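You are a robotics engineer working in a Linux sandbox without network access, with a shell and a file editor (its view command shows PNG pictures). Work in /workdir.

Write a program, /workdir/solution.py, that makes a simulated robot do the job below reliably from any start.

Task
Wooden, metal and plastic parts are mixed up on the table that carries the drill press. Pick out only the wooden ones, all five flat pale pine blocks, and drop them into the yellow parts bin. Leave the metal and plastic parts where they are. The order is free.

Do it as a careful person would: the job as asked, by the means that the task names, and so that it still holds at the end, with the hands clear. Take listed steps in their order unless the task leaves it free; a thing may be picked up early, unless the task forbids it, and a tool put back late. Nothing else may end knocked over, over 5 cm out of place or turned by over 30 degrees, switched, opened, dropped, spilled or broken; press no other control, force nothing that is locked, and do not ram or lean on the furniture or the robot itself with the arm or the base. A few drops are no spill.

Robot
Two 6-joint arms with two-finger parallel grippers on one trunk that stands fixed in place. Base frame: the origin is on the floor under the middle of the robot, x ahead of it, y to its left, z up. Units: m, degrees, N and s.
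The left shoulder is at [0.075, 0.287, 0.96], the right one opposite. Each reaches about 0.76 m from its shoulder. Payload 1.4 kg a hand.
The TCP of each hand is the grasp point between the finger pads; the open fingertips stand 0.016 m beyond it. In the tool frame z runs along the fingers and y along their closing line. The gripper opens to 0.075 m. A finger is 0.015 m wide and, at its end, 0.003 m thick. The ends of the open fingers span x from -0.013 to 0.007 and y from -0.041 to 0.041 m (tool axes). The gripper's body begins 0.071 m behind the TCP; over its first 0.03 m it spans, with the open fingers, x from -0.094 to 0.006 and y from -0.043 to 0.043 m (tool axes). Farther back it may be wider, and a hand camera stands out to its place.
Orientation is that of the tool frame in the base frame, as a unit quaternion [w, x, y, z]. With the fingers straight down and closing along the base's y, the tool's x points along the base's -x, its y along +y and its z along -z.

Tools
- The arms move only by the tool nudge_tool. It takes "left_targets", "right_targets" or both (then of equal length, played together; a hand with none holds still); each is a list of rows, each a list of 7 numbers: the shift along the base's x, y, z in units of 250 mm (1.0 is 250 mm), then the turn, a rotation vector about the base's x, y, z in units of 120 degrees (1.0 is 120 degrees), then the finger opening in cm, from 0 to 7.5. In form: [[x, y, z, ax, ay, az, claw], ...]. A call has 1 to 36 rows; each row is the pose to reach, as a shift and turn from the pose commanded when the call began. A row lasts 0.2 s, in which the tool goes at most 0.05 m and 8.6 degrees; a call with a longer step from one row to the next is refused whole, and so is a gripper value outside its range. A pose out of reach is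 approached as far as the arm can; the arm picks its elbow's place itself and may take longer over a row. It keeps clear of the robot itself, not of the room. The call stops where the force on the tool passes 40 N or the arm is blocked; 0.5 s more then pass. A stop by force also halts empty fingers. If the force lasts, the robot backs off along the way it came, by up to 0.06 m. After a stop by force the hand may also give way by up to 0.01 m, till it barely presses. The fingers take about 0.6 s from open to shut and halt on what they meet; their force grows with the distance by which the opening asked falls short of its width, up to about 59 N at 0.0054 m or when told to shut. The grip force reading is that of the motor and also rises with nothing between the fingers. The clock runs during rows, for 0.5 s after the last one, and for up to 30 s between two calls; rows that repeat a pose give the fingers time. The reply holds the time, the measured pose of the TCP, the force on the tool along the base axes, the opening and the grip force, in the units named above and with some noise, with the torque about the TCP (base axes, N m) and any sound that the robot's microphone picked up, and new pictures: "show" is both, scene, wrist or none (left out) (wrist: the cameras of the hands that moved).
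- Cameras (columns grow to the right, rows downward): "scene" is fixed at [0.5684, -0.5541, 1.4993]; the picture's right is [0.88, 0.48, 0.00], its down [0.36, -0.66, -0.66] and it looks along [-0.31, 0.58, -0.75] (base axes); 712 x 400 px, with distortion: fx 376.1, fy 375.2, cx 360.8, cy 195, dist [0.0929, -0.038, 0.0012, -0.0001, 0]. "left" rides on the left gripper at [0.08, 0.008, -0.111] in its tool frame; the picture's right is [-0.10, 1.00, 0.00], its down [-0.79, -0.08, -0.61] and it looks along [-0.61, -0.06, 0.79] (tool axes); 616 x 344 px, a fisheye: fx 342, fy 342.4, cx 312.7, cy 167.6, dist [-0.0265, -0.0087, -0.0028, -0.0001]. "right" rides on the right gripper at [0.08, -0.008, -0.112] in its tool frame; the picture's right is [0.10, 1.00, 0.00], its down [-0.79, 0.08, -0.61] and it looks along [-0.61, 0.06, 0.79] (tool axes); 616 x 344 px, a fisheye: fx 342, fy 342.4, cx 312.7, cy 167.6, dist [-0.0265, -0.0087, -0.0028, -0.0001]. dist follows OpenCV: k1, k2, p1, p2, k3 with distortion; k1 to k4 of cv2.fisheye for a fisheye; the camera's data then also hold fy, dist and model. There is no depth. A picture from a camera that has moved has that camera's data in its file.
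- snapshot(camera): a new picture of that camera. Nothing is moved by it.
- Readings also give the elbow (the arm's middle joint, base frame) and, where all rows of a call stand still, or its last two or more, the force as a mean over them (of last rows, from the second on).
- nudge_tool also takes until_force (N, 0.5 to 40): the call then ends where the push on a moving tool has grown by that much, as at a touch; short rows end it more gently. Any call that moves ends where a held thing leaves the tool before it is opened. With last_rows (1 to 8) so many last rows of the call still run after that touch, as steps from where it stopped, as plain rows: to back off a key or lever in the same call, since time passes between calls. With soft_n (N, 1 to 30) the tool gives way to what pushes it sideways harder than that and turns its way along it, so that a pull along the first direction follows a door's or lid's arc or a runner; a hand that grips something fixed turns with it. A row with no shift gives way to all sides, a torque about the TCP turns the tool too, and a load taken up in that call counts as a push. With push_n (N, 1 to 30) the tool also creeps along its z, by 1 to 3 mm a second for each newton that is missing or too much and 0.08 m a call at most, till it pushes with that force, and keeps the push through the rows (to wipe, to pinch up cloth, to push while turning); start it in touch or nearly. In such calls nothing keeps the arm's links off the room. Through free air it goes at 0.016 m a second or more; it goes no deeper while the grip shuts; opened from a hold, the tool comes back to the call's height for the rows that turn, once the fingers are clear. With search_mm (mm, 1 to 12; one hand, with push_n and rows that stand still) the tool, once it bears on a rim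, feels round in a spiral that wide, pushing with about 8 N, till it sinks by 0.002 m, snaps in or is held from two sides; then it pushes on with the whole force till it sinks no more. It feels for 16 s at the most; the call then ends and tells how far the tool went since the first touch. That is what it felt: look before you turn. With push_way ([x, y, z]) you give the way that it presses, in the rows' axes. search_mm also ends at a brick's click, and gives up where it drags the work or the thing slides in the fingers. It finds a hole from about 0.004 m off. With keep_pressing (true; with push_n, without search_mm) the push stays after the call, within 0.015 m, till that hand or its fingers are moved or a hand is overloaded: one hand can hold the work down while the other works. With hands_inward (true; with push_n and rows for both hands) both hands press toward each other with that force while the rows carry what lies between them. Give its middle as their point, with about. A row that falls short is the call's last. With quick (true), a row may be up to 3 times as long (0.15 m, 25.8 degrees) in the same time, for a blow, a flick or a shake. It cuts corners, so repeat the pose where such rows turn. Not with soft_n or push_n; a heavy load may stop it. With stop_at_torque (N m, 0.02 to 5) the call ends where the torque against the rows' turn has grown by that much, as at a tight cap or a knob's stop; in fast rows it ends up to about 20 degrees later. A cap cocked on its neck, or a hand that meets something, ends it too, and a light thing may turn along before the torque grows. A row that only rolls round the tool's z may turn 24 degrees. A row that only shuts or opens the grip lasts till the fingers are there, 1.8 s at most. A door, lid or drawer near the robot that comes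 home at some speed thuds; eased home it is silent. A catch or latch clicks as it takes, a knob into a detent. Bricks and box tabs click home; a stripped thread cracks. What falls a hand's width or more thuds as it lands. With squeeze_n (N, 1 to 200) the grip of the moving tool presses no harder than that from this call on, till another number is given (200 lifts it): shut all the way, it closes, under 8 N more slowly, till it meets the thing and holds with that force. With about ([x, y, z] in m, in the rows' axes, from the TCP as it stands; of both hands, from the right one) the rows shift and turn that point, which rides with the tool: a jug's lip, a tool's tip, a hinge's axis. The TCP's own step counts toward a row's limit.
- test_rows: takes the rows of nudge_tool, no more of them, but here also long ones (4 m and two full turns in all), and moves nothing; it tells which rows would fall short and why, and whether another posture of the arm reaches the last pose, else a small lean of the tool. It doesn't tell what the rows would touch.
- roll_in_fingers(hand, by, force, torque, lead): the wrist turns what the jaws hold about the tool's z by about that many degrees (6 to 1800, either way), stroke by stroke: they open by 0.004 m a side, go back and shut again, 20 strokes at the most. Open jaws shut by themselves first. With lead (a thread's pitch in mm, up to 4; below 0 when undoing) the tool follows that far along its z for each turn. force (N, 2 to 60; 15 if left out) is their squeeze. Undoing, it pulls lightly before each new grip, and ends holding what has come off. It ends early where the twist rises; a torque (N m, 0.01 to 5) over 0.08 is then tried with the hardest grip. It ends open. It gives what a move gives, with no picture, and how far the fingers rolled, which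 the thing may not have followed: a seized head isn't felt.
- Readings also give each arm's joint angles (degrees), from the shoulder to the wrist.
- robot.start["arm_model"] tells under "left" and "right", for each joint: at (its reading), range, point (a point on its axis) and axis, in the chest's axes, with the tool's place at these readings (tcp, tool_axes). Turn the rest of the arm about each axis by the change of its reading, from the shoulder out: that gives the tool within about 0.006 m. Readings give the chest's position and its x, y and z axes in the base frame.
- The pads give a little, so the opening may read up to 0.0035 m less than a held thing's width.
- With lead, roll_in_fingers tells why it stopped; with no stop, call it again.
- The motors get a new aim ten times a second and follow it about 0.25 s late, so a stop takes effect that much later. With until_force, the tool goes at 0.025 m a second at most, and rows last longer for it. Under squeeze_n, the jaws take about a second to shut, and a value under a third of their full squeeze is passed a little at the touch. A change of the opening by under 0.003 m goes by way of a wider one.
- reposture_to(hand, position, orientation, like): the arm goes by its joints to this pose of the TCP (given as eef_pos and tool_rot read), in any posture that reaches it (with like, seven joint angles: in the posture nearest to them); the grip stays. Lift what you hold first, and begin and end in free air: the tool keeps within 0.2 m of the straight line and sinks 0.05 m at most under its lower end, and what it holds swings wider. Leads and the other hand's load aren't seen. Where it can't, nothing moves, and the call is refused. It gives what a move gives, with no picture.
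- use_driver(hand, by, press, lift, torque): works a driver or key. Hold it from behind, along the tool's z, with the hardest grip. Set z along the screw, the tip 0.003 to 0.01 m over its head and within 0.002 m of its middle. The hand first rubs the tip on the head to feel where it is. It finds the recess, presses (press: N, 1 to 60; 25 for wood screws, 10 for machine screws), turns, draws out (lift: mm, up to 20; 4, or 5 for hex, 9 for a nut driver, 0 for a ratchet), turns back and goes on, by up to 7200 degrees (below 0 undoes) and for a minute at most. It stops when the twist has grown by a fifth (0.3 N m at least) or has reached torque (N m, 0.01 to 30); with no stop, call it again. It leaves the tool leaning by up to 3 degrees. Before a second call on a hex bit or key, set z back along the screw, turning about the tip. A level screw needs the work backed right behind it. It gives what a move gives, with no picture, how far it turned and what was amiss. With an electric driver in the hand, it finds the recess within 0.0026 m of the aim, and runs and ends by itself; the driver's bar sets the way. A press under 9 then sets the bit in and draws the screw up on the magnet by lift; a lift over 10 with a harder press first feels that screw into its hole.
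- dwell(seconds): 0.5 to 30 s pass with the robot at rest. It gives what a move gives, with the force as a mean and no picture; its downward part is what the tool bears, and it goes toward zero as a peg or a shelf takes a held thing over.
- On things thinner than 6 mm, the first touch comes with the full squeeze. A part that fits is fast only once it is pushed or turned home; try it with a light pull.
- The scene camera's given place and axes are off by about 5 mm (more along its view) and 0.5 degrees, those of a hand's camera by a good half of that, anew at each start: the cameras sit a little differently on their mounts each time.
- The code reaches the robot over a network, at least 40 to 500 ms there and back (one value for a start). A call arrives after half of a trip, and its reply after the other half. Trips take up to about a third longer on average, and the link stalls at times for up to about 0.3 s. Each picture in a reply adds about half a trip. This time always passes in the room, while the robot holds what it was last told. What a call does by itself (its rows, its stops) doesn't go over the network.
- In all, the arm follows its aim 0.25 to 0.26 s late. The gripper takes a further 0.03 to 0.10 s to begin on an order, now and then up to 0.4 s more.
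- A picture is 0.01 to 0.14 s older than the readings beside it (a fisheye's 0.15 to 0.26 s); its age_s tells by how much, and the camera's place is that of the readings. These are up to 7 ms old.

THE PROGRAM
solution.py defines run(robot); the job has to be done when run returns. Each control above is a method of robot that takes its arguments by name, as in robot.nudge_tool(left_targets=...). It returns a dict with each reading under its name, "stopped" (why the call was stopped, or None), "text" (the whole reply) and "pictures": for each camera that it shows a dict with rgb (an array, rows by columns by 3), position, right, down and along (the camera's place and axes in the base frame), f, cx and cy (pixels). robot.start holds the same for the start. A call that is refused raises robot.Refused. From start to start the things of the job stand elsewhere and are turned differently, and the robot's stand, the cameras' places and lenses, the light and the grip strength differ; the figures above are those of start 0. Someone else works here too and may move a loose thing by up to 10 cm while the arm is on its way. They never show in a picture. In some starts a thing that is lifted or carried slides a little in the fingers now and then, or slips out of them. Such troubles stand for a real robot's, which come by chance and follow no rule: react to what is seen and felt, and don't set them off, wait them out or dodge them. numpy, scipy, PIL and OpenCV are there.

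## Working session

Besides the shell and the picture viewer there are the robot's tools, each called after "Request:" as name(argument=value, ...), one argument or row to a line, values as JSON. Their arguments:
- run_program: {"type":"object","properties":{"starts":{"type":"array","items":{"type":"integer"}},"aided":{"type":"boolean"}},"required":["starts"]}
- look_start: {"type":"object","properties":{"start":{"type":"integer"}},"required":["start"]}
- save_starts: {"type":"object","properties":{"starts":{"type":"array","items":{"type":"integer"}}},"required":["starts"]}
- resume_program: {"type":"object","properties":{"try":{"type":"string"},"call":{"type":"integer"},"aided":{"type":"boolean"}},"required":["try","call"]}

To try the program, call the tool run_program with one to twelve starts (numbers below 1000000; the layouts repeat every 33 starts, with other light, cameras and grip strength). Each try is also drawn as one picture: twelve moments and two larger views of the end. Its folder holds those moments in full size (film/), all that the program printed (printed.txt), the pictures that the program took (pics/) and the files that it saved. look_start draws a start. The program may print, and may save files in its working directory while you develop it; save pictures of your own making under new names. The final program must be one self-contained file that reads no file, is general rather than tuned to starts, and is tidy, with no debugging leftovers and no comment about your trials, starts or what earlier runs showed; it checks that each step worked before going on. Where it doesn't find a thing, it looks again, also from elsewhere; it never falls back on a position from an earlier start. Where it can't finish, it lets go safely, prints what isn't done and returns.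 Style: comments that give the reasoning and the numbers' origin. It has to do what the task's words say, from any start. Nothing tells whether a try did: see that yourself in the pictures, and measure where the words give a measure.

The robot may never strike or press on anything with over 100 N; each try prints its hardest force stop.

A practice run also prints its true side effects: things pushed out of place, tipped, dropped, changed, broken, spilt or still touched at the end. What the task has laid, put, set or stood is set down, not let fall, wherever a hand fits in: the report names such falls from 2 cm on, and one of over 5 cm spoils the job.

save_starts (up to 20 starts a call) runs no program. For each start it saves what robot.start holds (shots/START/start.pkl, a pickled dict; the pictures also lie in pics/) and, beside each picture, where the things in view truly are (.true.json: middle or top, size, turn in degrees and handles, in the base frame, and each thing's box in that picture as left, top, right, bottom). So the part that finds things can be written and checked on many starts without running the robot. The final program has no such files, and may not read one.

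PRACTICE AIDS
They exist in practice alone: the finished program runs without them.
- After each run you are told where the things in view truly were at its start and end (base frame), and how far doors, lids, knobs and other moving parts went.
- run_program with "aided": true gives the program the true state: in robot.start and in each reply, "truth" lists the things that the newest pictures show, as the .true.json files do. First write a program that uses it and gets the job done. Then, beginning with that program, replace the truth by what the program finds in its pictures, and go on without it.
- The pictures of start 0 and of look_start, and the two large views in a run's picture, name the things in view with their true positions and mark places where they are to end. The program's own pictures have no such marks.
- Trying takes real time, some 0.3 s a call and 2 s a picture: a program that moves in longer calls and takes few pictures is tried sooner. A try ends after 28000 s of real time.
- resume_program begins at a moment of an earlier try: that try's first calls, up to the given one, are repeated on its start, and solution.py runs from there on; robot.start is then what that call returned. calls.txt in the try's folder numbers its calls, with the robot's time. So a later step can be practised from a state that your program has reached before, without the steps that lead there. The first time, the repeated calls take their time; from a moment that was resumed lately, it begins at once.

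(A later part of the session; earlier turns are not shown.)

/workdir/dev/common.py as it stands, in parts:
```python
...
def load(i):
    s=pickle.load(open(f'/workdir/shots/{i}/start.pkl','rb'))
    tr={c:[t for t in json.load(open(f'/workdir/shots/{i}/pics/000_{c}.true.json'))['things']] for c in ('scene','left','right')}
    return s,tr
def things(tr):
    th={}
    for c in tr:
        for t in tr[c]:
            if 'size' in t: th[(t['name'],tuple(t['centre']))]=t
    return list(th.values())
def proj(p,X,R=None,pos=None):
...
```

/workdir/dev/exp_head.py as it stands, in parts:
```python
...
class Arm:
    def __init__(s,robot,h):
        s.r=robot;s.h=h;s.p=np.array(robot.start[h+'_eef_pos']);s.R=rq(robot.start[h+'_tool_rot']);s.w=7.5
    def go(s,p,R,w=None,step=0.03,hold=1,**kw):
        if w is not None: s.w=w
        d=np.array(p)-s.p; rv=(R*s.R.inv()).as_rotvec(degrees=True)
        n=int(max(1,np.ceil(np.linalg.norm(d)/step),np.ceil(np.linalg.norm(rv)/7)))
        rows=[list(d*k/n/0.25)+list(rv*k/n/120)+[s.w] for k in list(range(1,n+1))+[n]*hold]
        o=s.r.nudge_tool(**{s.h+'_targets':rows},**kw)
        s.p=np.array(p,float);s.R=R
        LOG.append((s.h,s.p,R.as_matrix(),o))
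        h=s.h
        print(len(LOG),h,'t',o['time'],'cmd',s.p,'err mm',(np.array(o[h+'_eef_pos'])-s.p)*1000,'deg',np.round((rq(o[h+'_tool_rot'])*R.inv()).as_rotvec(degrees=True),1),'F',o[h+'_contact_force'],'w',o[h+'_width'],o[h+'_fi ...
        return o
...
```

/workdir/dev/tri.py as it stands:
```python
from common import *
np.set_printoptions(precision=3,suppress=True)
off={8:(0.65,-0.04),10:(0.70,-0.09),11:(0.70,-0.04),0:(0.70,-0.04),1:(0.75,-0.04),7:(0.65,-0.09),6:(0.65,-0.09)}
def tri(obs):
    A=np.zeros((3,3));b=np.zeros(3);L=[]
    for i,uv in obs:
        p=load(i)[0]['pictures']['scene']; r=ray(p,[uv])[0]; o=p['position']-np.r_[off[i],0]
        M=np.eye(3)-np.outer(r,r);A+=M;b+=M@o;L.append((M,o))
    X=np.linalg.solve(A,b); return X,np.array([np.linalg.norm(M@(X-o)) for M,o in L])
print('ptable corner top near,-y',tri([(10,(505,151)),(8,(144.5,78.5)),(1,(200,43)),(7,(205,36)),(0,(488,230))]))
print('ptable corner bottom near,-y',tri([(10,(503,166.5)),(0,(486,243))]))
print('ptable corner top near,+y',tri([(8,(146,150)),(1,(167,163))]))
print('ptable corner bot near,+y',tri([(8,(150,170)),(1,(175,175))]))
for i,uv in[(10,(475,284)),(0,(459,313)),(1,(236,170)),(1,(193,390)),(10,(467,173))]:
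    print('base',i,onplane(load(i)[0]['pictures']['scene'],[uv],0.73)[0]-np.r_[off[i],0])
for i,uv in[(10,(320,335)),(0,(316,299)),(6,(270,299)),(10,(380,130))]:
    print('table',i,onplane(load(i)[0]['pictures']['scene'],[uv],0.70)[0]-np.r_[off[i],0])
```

View /workdir/pics/z.png

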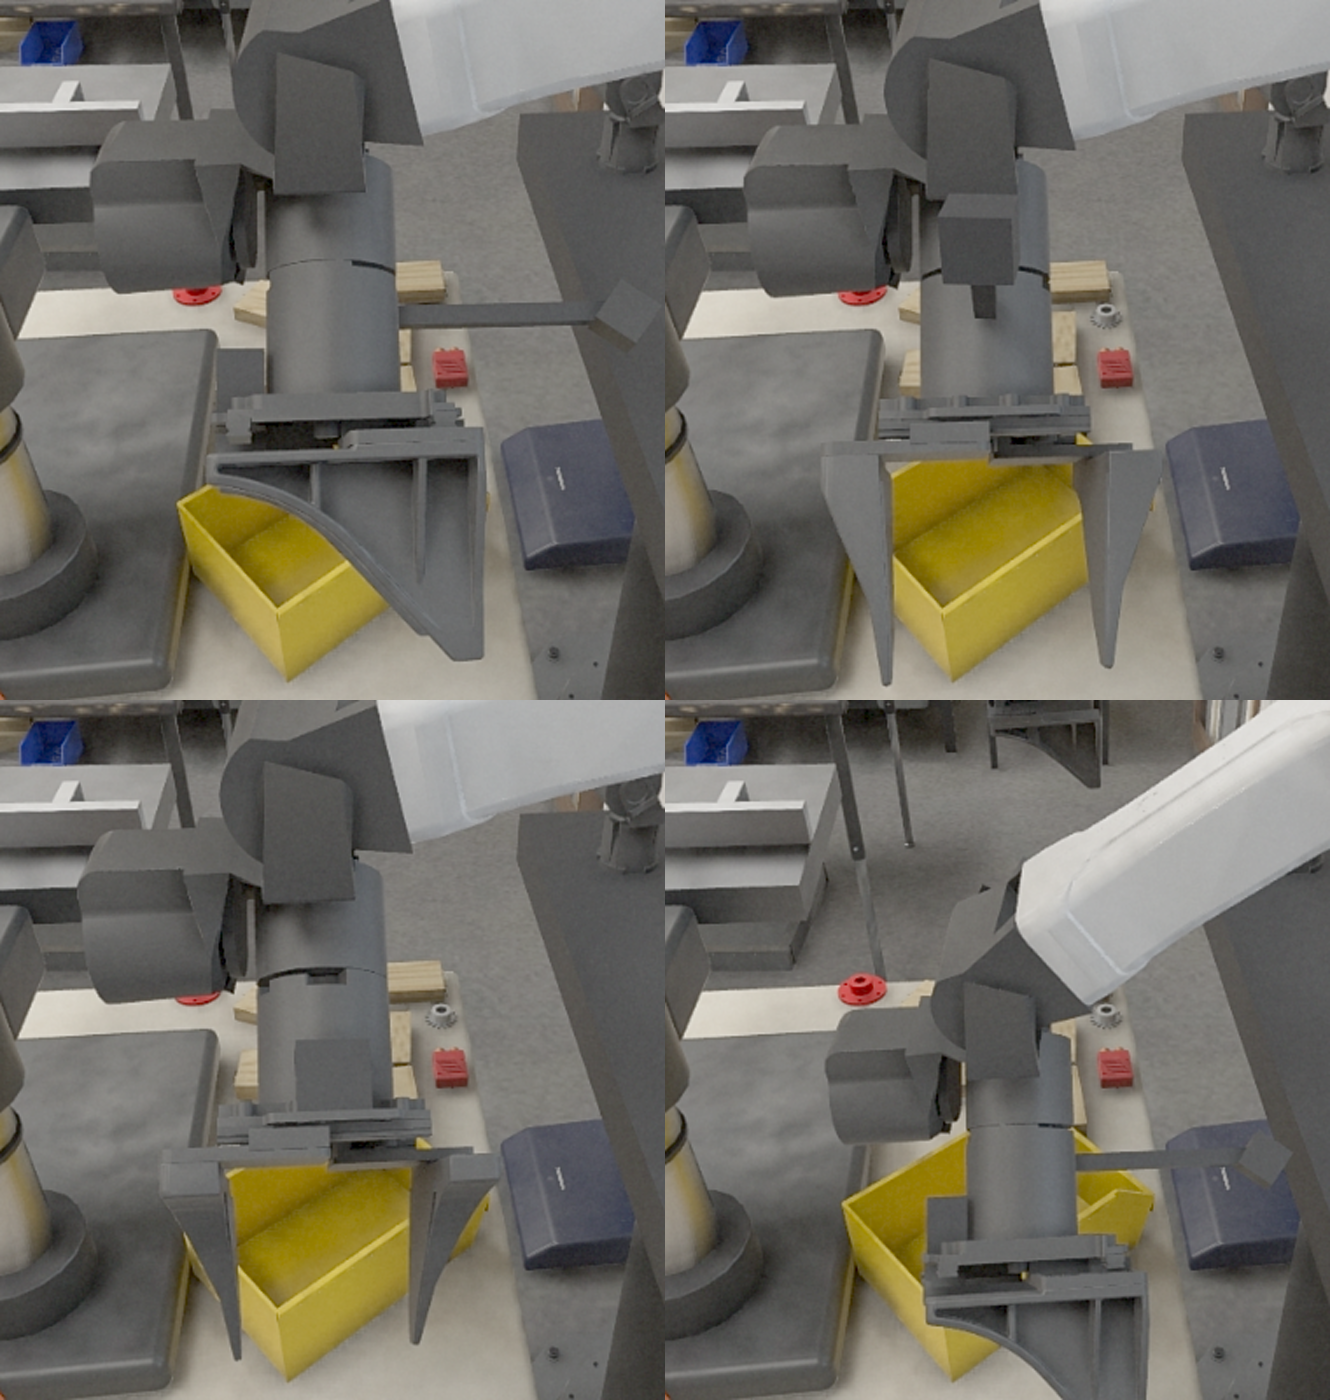

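```bash
cd /workdir/dev; cat > chroma.py <<'E'
from common import *
st,LOG=pickle.load(open('../runs/002_start0/log.pkl','rb'))
ps=[LOG[k][3]['pictures']['right'] for k in (4,7,8)]+[load(8)[0]['pictures']['left']]
rows=[]
for p in ps:
    a=cv2.GaussianBlur(p['rgb'].astype(np.float32),(0,0),0.8)+4
    c=np.log((a[...,0]+a[...,1])/2/a[...,2])
    rows.append(np.hstack([p['rgb'][...,::-1],cv2.applyColorMap(np.clip((c+0.1)*255/0.9,0,255).astype(np.uint8),cv2.COLORMAP_TURBO)]))
cv2.imwrite('../pics/z.png',np.vstack(rows))
E
python3 chroma.py
```

```text
(no output)
```

View /workdir/pics/z.png

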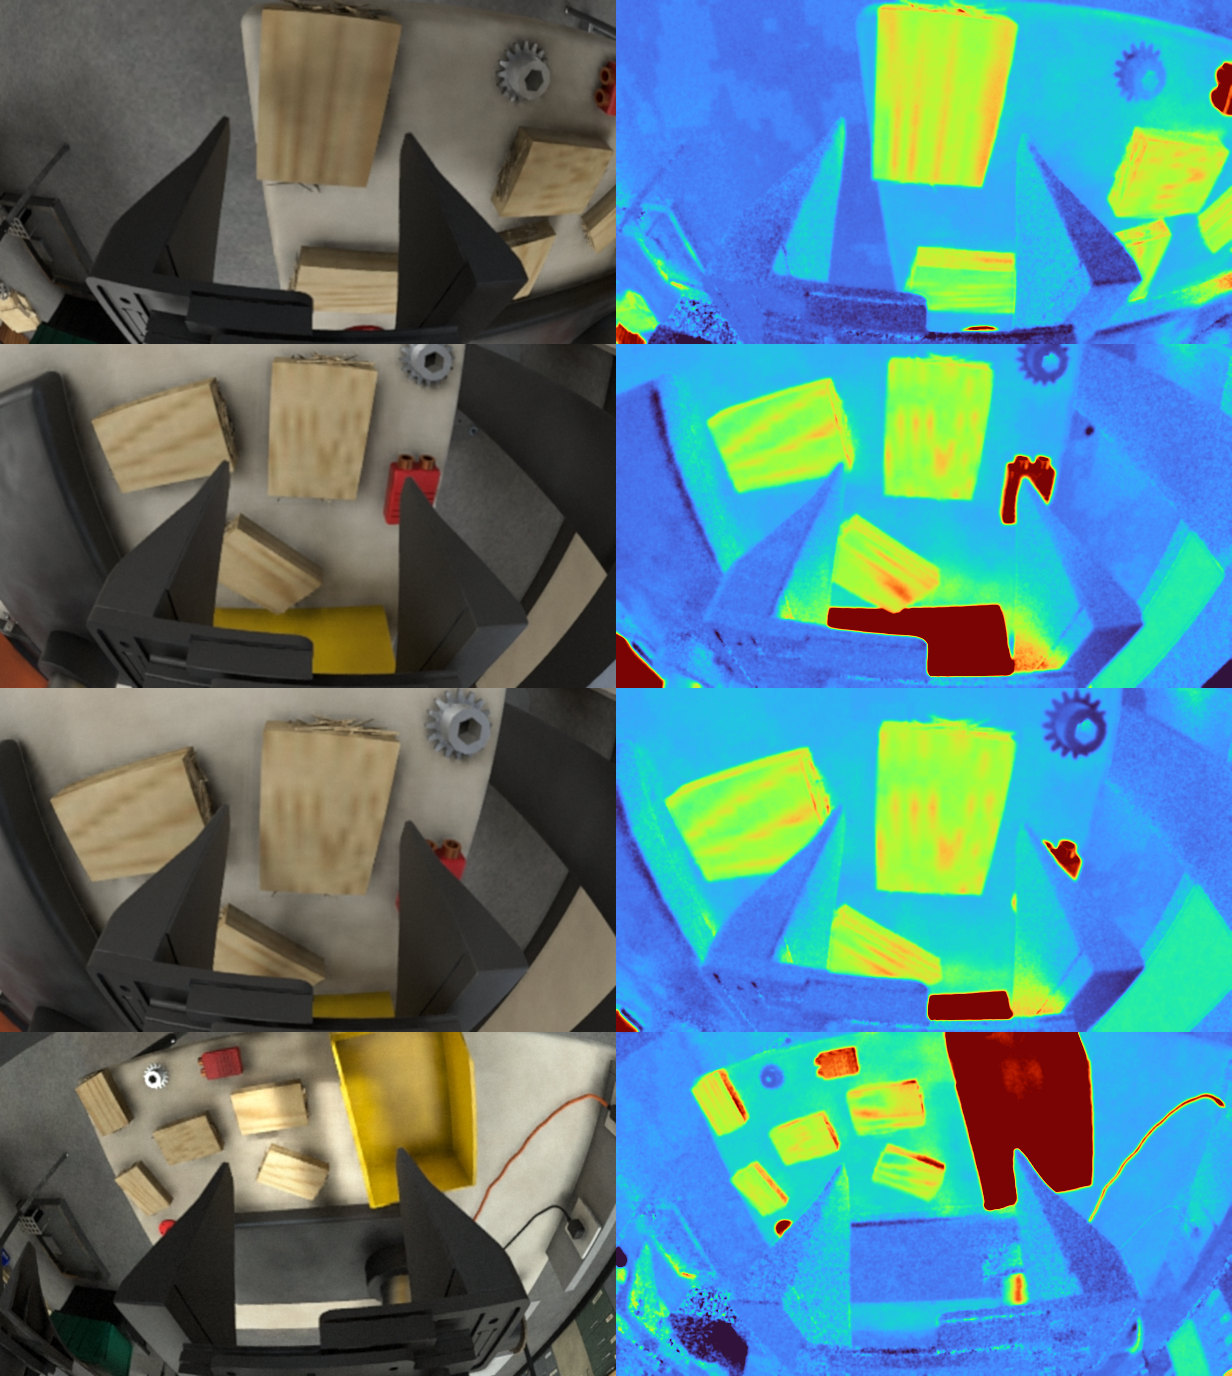

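Request:
save_starts(
  starts=[33,34,35,36,37,38,39,40,41,42,43,44,45,46,47,48,49,50,51,52],
)

```text
shots/33: start.pkl, pics/000_scene.true.json, pics/000_right.true.json, pics/000_left.true.json
shots/34: start.pkl, pics/000_scene.true.json, pics/000_right.true.json, pics/000_left.true.json
shots/35: start.pkl, pics/000_scene.true.json, pics/000_right.true.json, pics/000_left.true.json
shots/36: start.pkl, pics/000_scene.true.json, pics/000_right.true.json, pics/000_left.true.json
shots/37: start.pkl, pics/000_scene.true.json, pics/000_right.true.json, pics/000_left.true.json
shots/38: start.pkl, pics/000_scene.true.json, pics/000_right.true.json, pics/000_left.true.json
shots/39: start.pkl, pics/000_scene.true.json, pics/000_right.true.json, pics/000_left.true.json
shots/40: start.pkl, pics/000_scene.true.json, pics/000_right.true.json, pics/000_left.true.json
shots/41: start.pkl, pics/000_scene.true.json, pics/000_right.true.json, pics/000_left.true.json
shots/42: start.pkl, pics/000_scene.true.json, pics/000_right.true.json, pics/000_left.true.json
shots/43: start.pkl, pics/000_scene.true.json, pics/000_right.true.json, pics/000_left.true.json
shots/44: start.pkl, pics/000_scene.true.json, pics/000_right.true.json, pics/000_left.true.json
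shots/45: start.pkl, pics/000_scene.true.json, pics/000_right.true.json, pics/000_left.true.json
shots/46: start.pkl, pics/000_scene.true.json, pics/000_right.true.json, pics/000_left.true.json
shots/47: start.pkl, pics/000_scene.true.json, pics/000_right.true.json, pics/000_left.true.json
shots/48: start.pkl, pics/000_scene.true.json, pics/000_right.true.json, pics/000_left.true.json
shots/49: start.pkl, pics/000_scene.true.json, pics/000_right.true.json, pics/000_left.true.json
shots/50: start.pkl, pics/000_scene.true.json, pics/000_right.true.json, pics/000_left.true.json
shots/51: start.pkl, pics/000_scene.true.json, pics/000_right.true.json, pics/000_left.true.json
shots/52: start.pkl, pics/000_scene.true.json, pics/000_right.true.json, pics/000_left.true.json
```

Request:
save_starts(
  starts=[66,67,68,69,70,71,72,73,74,75,76,77,78,79,80,81,82,83,84,85],
)

```text
shots/66: start.pkl, pics/000_scene.true.json, pics/000_right.true.json, pics/000_left.true.json
shots/67: start.pkl, pics/000_scene.true.json, pics/000_right.true.json, pics/000_left.true.json
shots/68: start.pkl, pics/000_scene.true.json, pics/000_right.true.json, pics/000_left.true.json
shots/69: start.pkl, pics/000_scene.true.json, pics/000_right.true.json, pics/000_left.true.json
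shots/70: start.pkl, pics/000_scene.true.json, pics/000_right.true.json, pics/000_left.true.json
shots/71: start.pkl, pics/000_scene.true.json, pics/000_right.true.json, pics/000_left.true.json
shots/72: start.pkl, pics/000_scene.true.json, pics/000_right.true.json, pics/000_left.true.json
shots/73: start.pkl, pics/000_scene.true.json, pics/000_right.true.json, pics/000_left.true.json
shots/74: start.pkl, pics/000_scene.true.json, pics/000_right.true.json, pics/000_left.true.json
shots/75: start.pkl, pics/000_scene.true.json, pics/000_right.true.json, pics/000_left.true.json
shots/76: start.pkl, pics/000_scene.true.json, pics/000_right.true.json, pics/000_left.true.json
shots/77: start.pkl, pics/000_scene.true.json, pics/000_right.true.json, pics/000_left.true.json
shots/78: start.pkl, pics/000_scene.true.json, pics/000_right.true.json, pics/000_left.true.json
shots/79: start.pkl, pics/000_scene.true.json, pics/000_right.true.json, pics/000_left.true.json
shots/80: start.pkl, pics/000_scene.true.json, pics/000_right.true.json, pics/000_left.true.json
shots/81: start.pkl, pics/000_scene.true.json, pics/000_right.true.json, pics/000_left.true.json
shots/82: start.pkl, pics/000_scene.true.json, pics/000_right.true.json, pics/000_left.true.json
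shots/83: start.pkl, pics/000_scene.true.json, pics/000_right.true.json, pics/000_left.true.json
shots/84: start.pkl, pics/000_scene.true.json, pics/000_right.true.json, pics/000_left.true.json
shots/85: start.pkl, pics/000_scene.true.json, pics/000_right.true.json, pics/000_left.true.json
```

```bash
cd /workdir/dev; cat > worst.py <<'E'
from common import *
import os
S=sorted(int(x) for x in os.listdir('../shots'))
res=[]
names=set()
for i in S:
    s,tr=load(i)
    for t in things(tr): names.add((t['name'],tuple(t['size']),tuple(t['foot_top_z'])))
    if i>=33:
        a=sorted(tuple(t['centre']) for t in things(tr) if t['name']=='pine blank'); b=sorted(tuple(t['centre']) for t in things(load(i%33)[1]) if t['name']=='pine blank')
        if a!=b: print('layout differs',i)
    for c in ('scene','left','right'):
        p=s['pictures'][c]; a=p['rgb'].astype(float)+4
        ch=np.log((a[...,0]+a[...,1])/2/a[...,2])
        v=[]
        for t in tr[c]:
            if t['name']=='pine blank' and 'box' in t:
                l,tp,r,b=t['box'];u,w=(l+r)//2,(tp+b)//2
                if 4<u<a.shape[1]-4 and 4<w<a.shape[0]-4 and a[w-3:w+4,u-3:u+4,0].min()>90:
                    v.append((np.median(ch[w-3:w+4,u-3:u+4]),np.median(a[w-3:w+4,u-3:u+4,0])))
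        if v: res.append((min(v),max(v),i,c))
print(names)
res.sort()
for r in res[:10]: print(np.round(r[:2],2).ravel(),r[2:])
hi=sorted(res,key=lambda r:-r[1][0])
for r in hi[:5]: print(np.round(r[:2],2).ravel(),r[2:])
print([ (i,load(i)[0]['pictures']['scene']['position']) for i in (0,33,66,1,34,67)])
rows=[]
for r in [r for r in res if r[3]!='scene'][:3]+[r for r in hi if r[3]!='scene'][:1]:
    p=load(r[2])[0]['pictures'][r[3]]
    a=cv2.GaussianBlur(p['rgb'].astype(np.float32),(0,0),0.8)+4
    c=np.log((a[...,0]+a[...,1])/2/a[...,2])
    rows.append(np.hstack([p['rgb'][...,::-1],cv2.applyColorMap(np.clip((c+0.1)*255/0.9,0,255).astype(np.uint8),cv2.COLORMAP_TURBO)])[:260])
cv2.imwrite('../pics/z.png',np.vstack(rows))
E
python3 worst.py
```

```text
{('pine blank', (0.09, 0.06, 0.019), (0.7, 0.719)), ('parts bin', (0.14, 0.22, 0.09), (0.7, 0.79)), ('battery connector', (0.048, 0.036, 0.016), (0.7, 0.716)), ('sprocket', (0.038, 0.038, 0.014), (0.7, 0.714)), ('wheel hub', (0.058, 0.058, 0.018), (0.7, 0.718))}
[2.20e-01 2.59e+02 3.50e-01 2.54e+02] (39, 'left')
[  0.24 194.     0.36 175.  ] (9, 'scene')
[  0.25 124.     0.39 116.  ] (37, 'left')
[  0.26 233.     0.3  225.  ] (79, 'left')
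[  0.27 259.     0.51 181.  ] (8, 'right')
[  0.27 221.     0.36 198.  ] (34, 'left')
[  0.27 259.     0.49 248.  ] (83, 'right')
[  0.28 259.     0.57 197.  ] (82, 'left')
[  0.28 219.     0.36 202.  ] (1, 'left')
[  0.28 219.     0.39 196.  ] (52, 'left')
[  0.34 221.     1.52 181.  ] (81, 'scene')
[  0.47 187.     0.95 165.  ] (4, 'scene')
[  0.36 202.     0.84 179.  ] (80, 'scene')
[  0.45 230.     0.84 228.  ] (82, 'scene')
[  0.52 196.     0.68 181.  ] (4, 'right')
[(0, array([ 0.5684, -0.5541,  1.4993])), (33, array([ 0.6862, -0.5174,  1.471 ])), (66, array([ 0.4762, -1.01  ,  1.5317])), (1, array([0.3693, 0.4814, 1.5867])), (34, array([0.4535, 0.6885, 1.3618])), (67, array([ 0.4931, -0.6139,  1.4712]))]
```

View /workdir/pics/z.png

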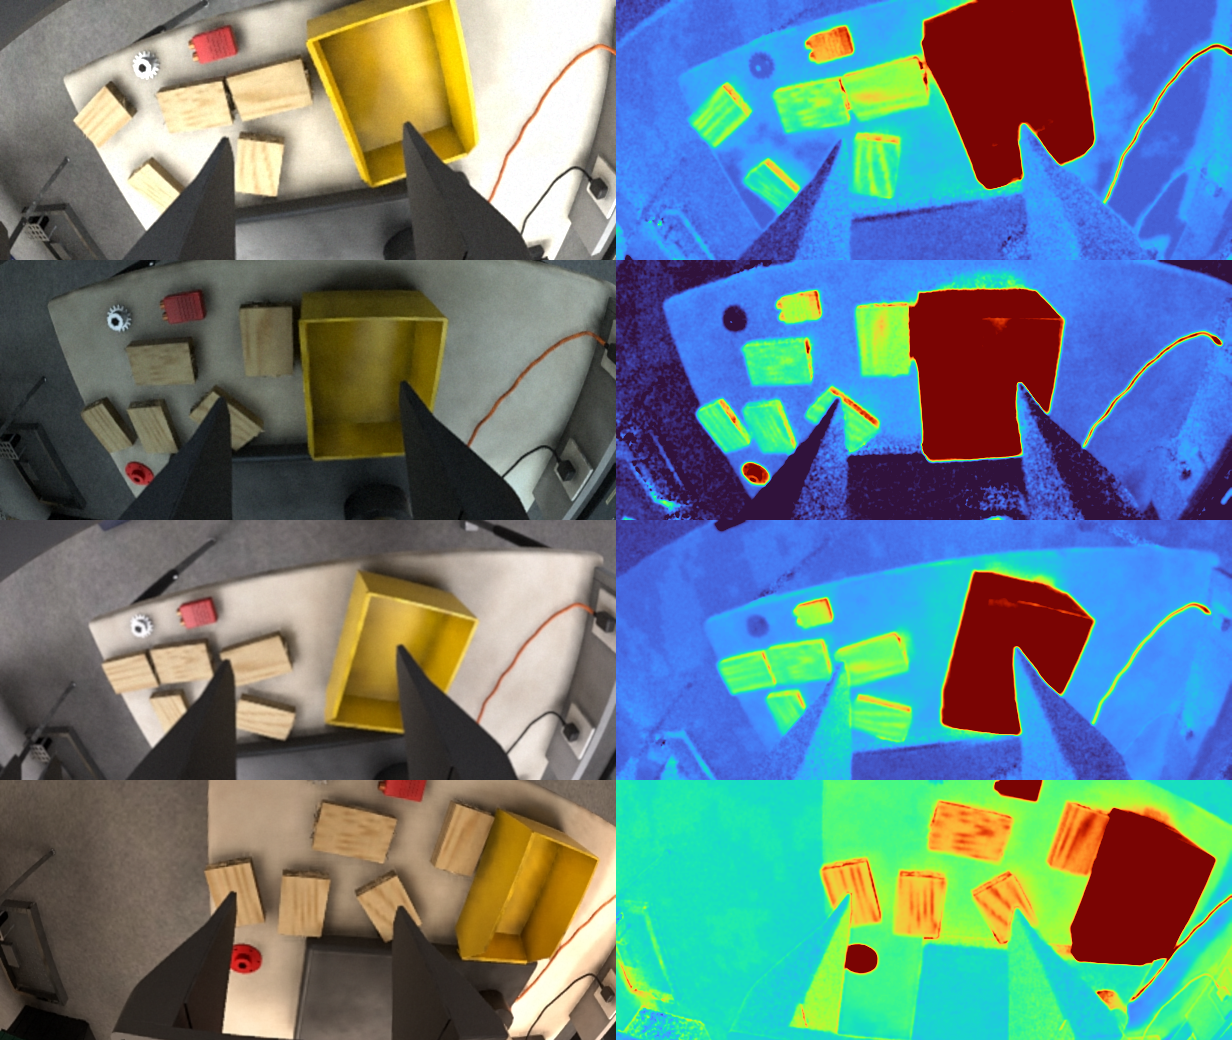

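```bash
cd /workdir/dev; cat > truecam.py <<'E'
"""true camera pose from the true block places (development only)"""
from common import *
from scipy.optimize import least_squares
from scipy.ndimage import map_coordinates
H=np.array([.045,.03,.0095])
def edges():
    E=[]
    for a in range(3):
        b,c=[k for k in range(3) if k!=a]
        for sb in(-1,1):
            for sc in(-1,1):
                n=int(H[a]*2/0.005)
                for t in np.linspace(-1,1,n+2)[1:-1]:
                    p=np.zeros(3);p[a]=t*H[a];p[b]=sb*H[b];p[c]=sc*H[c]
                    E.append((p,np.eye(3)[a],np.eye(3)[b]*sb,np.eye(3)[c]*sc))
    return [np.array(x) for x in zip(*E)]
P,T,N1,N2=edges()
def rq(q): return Rot.from_quat([q[1],q[2],q[3],q[0]])
def truecam(p,tcp,blocks,draw=None,x0=None):
    a=cv2.GaussianBlur(p['rgb'].astype(np.float32),(0,0),0.8)+4
    ch=np.log((a[...,0]+a[...,1])/2/a[...,2]); lum=a.mean(2); red=np.log(a[...,0]/a[...,1])
    base=np.percentile(ch[lum>np.percentile(lum,70)],30)
    w=np.clip(ch-base,-0.05,0.3); bad=(ch-base>0.65)|(red>0.45)
    bad=cv2.dilate(bad.astype(np.uint8),np.ones((5,5)))>0
    w[bad]=np.nan
    R0=np.array([p['right'],p['down'],p['along']]).T
    def cam(x):
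        D=Rot.from_rotvec(x[:3]).as_matrix(); return D@R0,tcp+x[3:]+D@(p['position']-tcp)
    x=np.zeros(6) if x0 is None else x0
    for rng in (30,25,20,14,10,6,4,3,3):
        R,pos=cam(x); X=[];U=[];NN=[]
        for t in blocks:
            B=Rot.from_euler('z',t['yaw'],degrees=True).as_matrix()
            pw=P@B.T+np.r_[t['centre'][:2],0.7095]; v=pos-pw
            f1=((N1@B.T)*v).sum(1)>0; f2=((N2@B.T)*v).sum(1)>0
            k=f1!=f2
            uv=proj(p,pw[k],R,pos); d=proj(p,pw[k]+1e-3*T[k]@B.T,R,pos)-uv
            n=np.c_[d[:,1],-d[:,0]]; n/=np.linalg.norm(n,axis=1)[:,None]
            n*=np.sign(((uv-proj(p,t['centre'],R,pos))*n).sum(1))[:,None]
            s=np.arange(-rng-3,rng+3.01,0.5)
            q=uv[:,None]+s[None,:,None]*n[:,None]
            v=map_coordinates(w,[q[...,1],q[...,0]],order=1,cval=np.nan)
            ker=np.r_[np.ones(6),0,-np.ones(6)]/6
            r=np.nan_to_num(np.lib.stride_tricks.sliding_window_view(v,13,axis=1)@ker)
            j=(r*(1-0.3*(s[6:-6]/rng)**2)).argmax(1); ok=(r.max(1)>0.09)&(j>0)&(j<r.shape[1]-1)
            X.append(pw[k][ok]);U.append((uv+s[6:-6][j][:,None]*n)[ok]);NN.append(n[ok])
        X,U,NN=map(np.vstack,(X,U,NN))
        f=lambda x:np.r_[((proj(p,X,*cam(x))-U)*NN).sum(1),x[:3]/0.05*rng/6,x[3:]/0.005*rng/6]
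        o=least_squares(f,x,loss='cauchy',f_scale=rng/4,x_scale=0.01); x=o.x
    return x,np.median(abs(o.fun)),len(X)
if __name__=='__main__':
    np.set_printoptions(precision=1,suppress=True)
    A=[]
    for i in list(range(20))+list(range(33,53)):
        s,tr=load(i); out=f'{i:2d}'
        for c in('left','right'):
            x,e,n=truecam(s['pictures'][c],np.array(s[c+'_eef_pos']),[t for t in things(tr) if t['name']=='pine blank'])
            out+=f' | {np.degrees(x[:3])} {x[3:]*1000} {e:.2f} {n}'; A.append(np.r_[np.degrees(x[:3]),x[3:]*1000])
        if i<12: print(out)
    A=np.array(A); print(A[::2].mean(0),A[::2].std(0),A[1::2].mean(0),A[1::2].std(0),abs(A).max(0))
    st,LOG=pickle.load(open('../runs/002_start0/log.pkl','rb'))
    x=None
    for h,_,_,o in [('right',0,0,st)]+LOG:
        if h in o['pictures']:
            x,e,n=truecam(o['pictures'][h],np.array(o[h+'_eef_pos']),[t for t in things(load(0)[1]) if t['name']=='pine blank'],x0=x)
            print(o[h+'_eef_pos'],o[h+'_joint angles'],np.degrees(x[:3]),x[3:]*1000,round(e,2),n)
E
python3 truecam.py
```

```text
 0 | [2.1 3.4 4.6] [-0.1  4.4  3.4] 0.34 251 | [-0.5  2.4  1. ] [ 2.1 -9.9 -8.1] 0.48 287
 1 | [ 0.4 -2.8  1.1] [-0.4 -6.5 -6. ] 0.04 205 | [ 0.1 -3.5  1. ] [ -1.2  -4.8 -12.1] 0.49 281
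 2 | [-2.3 -3.9 -0.2] [-6.1 -7.2  0.5] 0.08 270 | [-0.9 -2.5 -1.9] [-3.4 -2.3 -2.3] 0.39 279
 3 | [-0.9  1.2 -1.3] [-0.8  0.8 -9.3] 0.48 254 | [-1.2 -0.7 -1.9] [-4.8 -0.2  1.8] 0.49 283
 4 | [ 1.7 -3.   3.3] [-1.4 -3.6 -0.2] 0.45 263 | [ 1.7 -1.1  1.1] [-2.   1.4  8.9] 0.49 268
 5 | [-0.2  0.8 -1.3] [-1.6  0.8 -7.5] 0.48 223 | [ 3.7 -3.8 -4.7] [-2.6 11.  -5.3] 0.48 252
 6 | [ 2.1  0.6 -4.9] [ 0.   2.3 -1.7] 0.05 250 | [-1.  -1.  -3.4] [-4.6 -2.   1.1] 0.05 280
 7 | [ 0.7 -2.8  1.5] [ 0.3 -6.9 -2.5] 0.01 282 | [0.2 0.9 1.3] [-6.5 -8.7 -1.1] 0.02 270
 8 | [-0.9 -2.6 -0.4] [-3.1 -6.5 -1.1] 0.50 299 | [0.1 1.  0.2] [-5.  -2.6  1.2] 0.46 259
 9 | [ 2.1 -1.  -0.1] [  1.8   4.2 -11.5] 0.46 205 | [-2.3 -3.7  2. ] [-0.3 -0.7 -4.7] 0.49 273
10 | [ 1.5 -2.1 -0.6] [ 1.8 -1.3 -9.2] 0.45 274 | [1.6 2.  1.3] [-1.8  3.7  1.1] 0.48 261
11 | [-1.1 -1.1 -0.8] [  0.8 -10.2  -0.9] 0.47 237 | [-0.8 -0.2  3.4] [ 0.7 -2.4 -5.8] 0.47 274
[ 0.1 -1.  -0.  -0.5 -2.  -4.6] [1.6 1.9 2.2 3.6 6.8 4. ] [ 0.3 -0.6  0.5  0.3 -0.2 -3.2] [2.  2.7 2.2 5.3 5.8 4.7] [ 6.4  6.2  5.1 18.9 20.  15.5]
[0.2961, -0.1528, 0.9819] [27.5, 9.3, 0.0, 94.1, 76.2, 89.6, 27.4] [-0.5  2.4  1. ] [ 2.1 -9.9 -8.1] 0.48 287
[0.3473, -0.2382, 0.8836] [9.6, 16.6, 0.0, 107.6, 54.9, 90.1, 17.7] [0.6 2.4 0.9] [ 1.5 -4.7 -5.8] 0.47 267
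[0.3493, -0.239, 0.8034] [9.4, 25.5, 0.0, 115.9, 37.8, 90.1, 17.7] [0.4 2.5 0.9] [ 2.2 -4.2 -4.2] 0.48 239
[0.3493, -0.241, 0.7535] [9.0, 33.1, 0.0, 118.5, 27.6, 90.1, 17.3] [0.4 2.7 0.8] [ 2.3 -4.  -3.2] 0.45 212
[0.3441, -0.2414, 0.8754] [9.1, 18.0, 0.0, 108.1, 54.6, 90.0, 17.2] [0.6 2.4 0.6] [ 1.9 -5.3 -6.2] 0.48 268
[0.401, -0.0758, 0.8828] [37.7, 39.1, 0.0, 74.0, 66.4, 89.8, -46.5] [-1.4  1.7  0.3] [  1.8  -7.3 -12.1] 0.3 171
[0.4024, -0.0728, 0.8063] [37.9, 44.7, 0.0, 82.5, 52.1, 89.8, -46.3] [-1.7  2.3  0.4] [ 3.1 -8.  -9.4] 0.46 163
[0.4016, -0.0728, 0.7555] [38.0, 50.0, 0.0, 85.7, 43.5, 89.8, -46.5] [-1.8  2.6  0.5] [ 3.7 -8.5 -8.5] 0.47 143
[0.3978, -0.0782, 0.8711] [37.8, 40.1, 0.0, 75.4, 65.5, 89.8, -46.9] [-1.5  1.5  0.1] [  1.2  -6.1 -13.2] 0.49 173
[0.4639, -0.1899, 0.8932] [20.6, 44.9, 0.0, 62.6, 77.7, 90.0, -63.4] [-0.2  3.1  1.4] [-0.5  3.2 -4.5] 0.46 228
[0.467, -0.1868, 0.8857] [20.9, 43.3, 0.0, 66.7, 72.8, 90.0, -63.3] [-0.2  3.1  1.4] [ 1.   2.  -3.8] 0.49 225
[0.476, -0.181, 0.8744] [21.1, 42.0, 0.0, 71.1, 65.7, 90.0, -63.2] [-0.2  3.3  1.1] [ 2.7 -3.  -8. ] 0.5 223
[0.4858, -0.1769, 0.9734] [21.2, 42.4, 0.0, 47.7, 85.6, 89.9, -63.3] [-0.6  2.6  0.6] [-0.4 -2.  -7.4] 0.47 217
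```

```bash
cd /workdir/dev; cat >> tri.py <<'E'
print('deck front,-y top',tri([(10,(212,303)),(0,(192,316)),(7,(404,65))]))
print('deck front,-y bot',tri([(10,(213,340)),(0,(197,330)),(7,(406,94))]))
print('base near,-y top',tri([(10,(475,280)),(0,(459,308)),(7,(233,189)),(1,(236,170))]))
E
python3 tri.py | tail -3
cat > over.py <<'E'
from common import *
from scipy.spatial import ConvexHull
off={8:(0.65,-0.04),10:(0.70,-0.09),11:(0.70,-0.04),0:(0.70,-0.04),1:(0.75,-0.04),7:(0.65,-0.09),6:(0.65,-0.09)}
import truecam
def box(lo,hi): return np.array([[x,y,z] for x in(lo[0],hi[0]) for y in(lo[1],hi[1]) for z in(lo[2],hi[2])])
def wire(V):
    h=ConvexHull(V);E=set()
    for i,nb in enumerate(h.neighbors):
        for j in nb:
            if h.equations[i,:3]@h.equations[j,:3]<0.999: E.add(tuple(sorted(set(h.simplices[i])&set(h.simplices[j]))))
    return [np.linspace(V[a],V[b],12) for a,b in E]
BIN=np.array([[x,y,z] for x in(-.07,.07) for y,z in((.11,0),(.11,.09),(-.075,.09),(-.11,.052),(-.085,0))])
ims=[]
for i,crop in((10,(330,50,712,350)),(7,(20,20,402,320)),(66,(300,80,682,380)),(34,(20,80,402,380))):
    s,tr=load(i);p=s['pictures']['scene'];th=things(tr)
    x,_,_=truecam.truecam(p,p['position'],[t for t in th if t['name']=='pine blank'])
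    R=Rot.from_rotvec(x[:3]).as_matrix()@np.array([p['right'],p['down'],p['along']]).T;pos=p['position']+x[3:]
    print(np.degrees(x[:3]),x[3:])
    k=1.8;im=cv2.resize((255*(p['rgb'][...,::-1]/255.)**0.7).astype(np.uint8),None,fx=k,fy=k,interpolation=cv2.INTER_CUBIC)
    o=np.r_[off[i%33],0]
    b=[t for t in th if t['name']=='parts bin'][0]
    M=[box((-.12,-.10,.7),(.12,.33,.735))+o,box((-.12,-.12,1.0),(.12,.12,1.035))+o,Rot.from_euler('z',b['yaw'],degrees=True).apply(BIN)+np.r_[b['centre'][:2],.7],box((-.08,-.42,.81),(.17,.42,.86))]
    for V in M:
        for e in wire(V): cv2.polylines(im,[(((proj(p,e,R,pos)+.5)*k-.5)*16).astype(np.int32)],False,(255,0,255),1,cv2.LINE_AA,4)
    c=(np.array(crop)*k).astype(int); ims.append(im[c[1]:c[1]+540,c[0]:c[0]+686])
cv2.imwrite('../pics/z.png',np.vstack([np.hstack(ims[:2]),np.hstack(ims[2:])]))
E
python3 over.py
```

```text
deck front,-y top (array([-0.506, -0.375,  0.867]), array([0.031, 0.034, 0.026]))
deck front,-y bot (array([-0.519, -0.378,  0.792]), array([0.029, 0.036, 0.027]))
base near,-y top (array([-0.117, -0.095,  0.732]), array([0.006, 0.008, 0.008, 0.014]))
[0.16709259 0.23225821 0.05625103] [ 0.00586338  0.0002152  -0.01074969]
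[-0.59153653 -0.01590515  0.00669207] [ 0.00677879 -0.00529046 -0.02094065]
[0.47713232 0.60977013 0.40099205] [ 0.00083767 -0.0005681  -0.02929153]
[-0.32215241 -0.54306718 -0.58653312] [ 0.00074122 -0.00632036 -0.00355849]
```

View /workdir/pics/z.png

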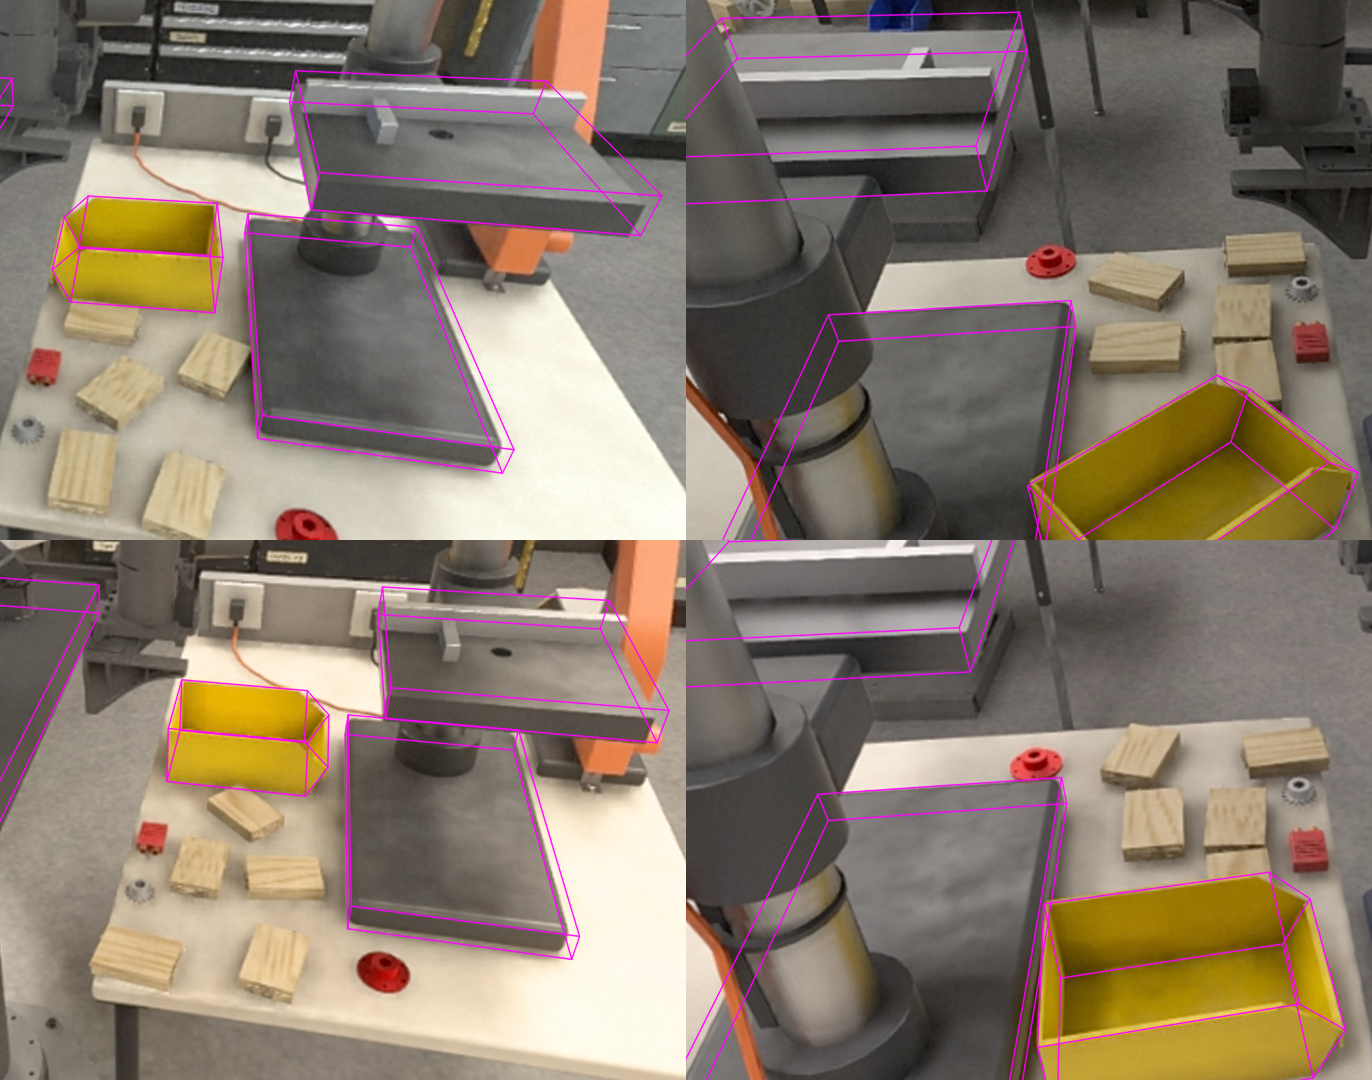

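```bash
cd /workdir/dev; cat > fing.py <<'E'
from common import *
from truecam import rq
import os
from scipy.spatial import ConvexHull
def wire(V):
    h=ConvexHull(V);E=set()
    for i,nb in enumerate(h.neighbors):
        for j in nb:
            if h.equations[i,:3]@h.equations[j,:3]<0.999: E.add(tuple(sorted(set(h.simplices[i])&set(h.simplices[j]))))
    return [np.linspace(V[a],V[b],12) for a,b in E]
S=sorted(int(x) for x in os.listdir('../shots'))
F=np.array([[.007,0,.016],[.007,.002,.016],[-.005,0,.016],[-.005,.002,.016],[-.0186,0,.005],[-.07,0,-.045],[-.07,.022,-.05],[.007,.0235,-.053],[.007,0,-.062],[.007,.0235,-.062],[-.07,0,-.062]])
ims=[]
for c in('right','left'):
    L=[load(i)[0] for i in S]
    m=np.median([s['pictures'][c]['rgb'] for s in L],0)
    s=L[0];p=s['pictures'][c];R=rq(s[c+'_tool_rot']);t=np.array(s[c+'_eef_pos'])
    print(np.std([rq(s[c+'_tool_rot']).inv().apply(s['pictures'][c]['position']-s[c+'_eef_pos']) for s in L],0),set((s['pictures'][c]['cx'],s['pictures'][c]['f']) for s in L))
    k=2;im=cv2.resize((255*(m[...,::-1]/255.)**0.6).astype(np.uint8),None,fx=k,fy=k,interpolation=cv2.INTER_CUBIC)
    for sg in(-1,1):
        for e in wire((F+[0,.0375,0])*[1,sg,1]): cv2.polylines(im,[(((proj(p,R.apply(e)+t)+.5)*k-.5)*16).astype(np.int32)],False,(255,0,255),1,cv2.LINE_AA,4)
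    e=np.linspace([.007,-.06,-.062],[.007,.06,-.062],20);cv2.polylines(im,[(((proj(p,R.apply(e)+t)+.5)*k-.5)*16).astype(np.int32)],False,(0,255,0),1,cv2.LINE_AA,4)
    ims.append(im[160:])
cv2.imwrite('../pics/z.png',np.vstack(ims))
E
python3 fing.py
```

```text
[0.0005857  0.00064497 0.00018624] {(312.7, 342.0)}
[0.00054957 0.00053584 0.00022743] {(312.7, 342.0)}
```

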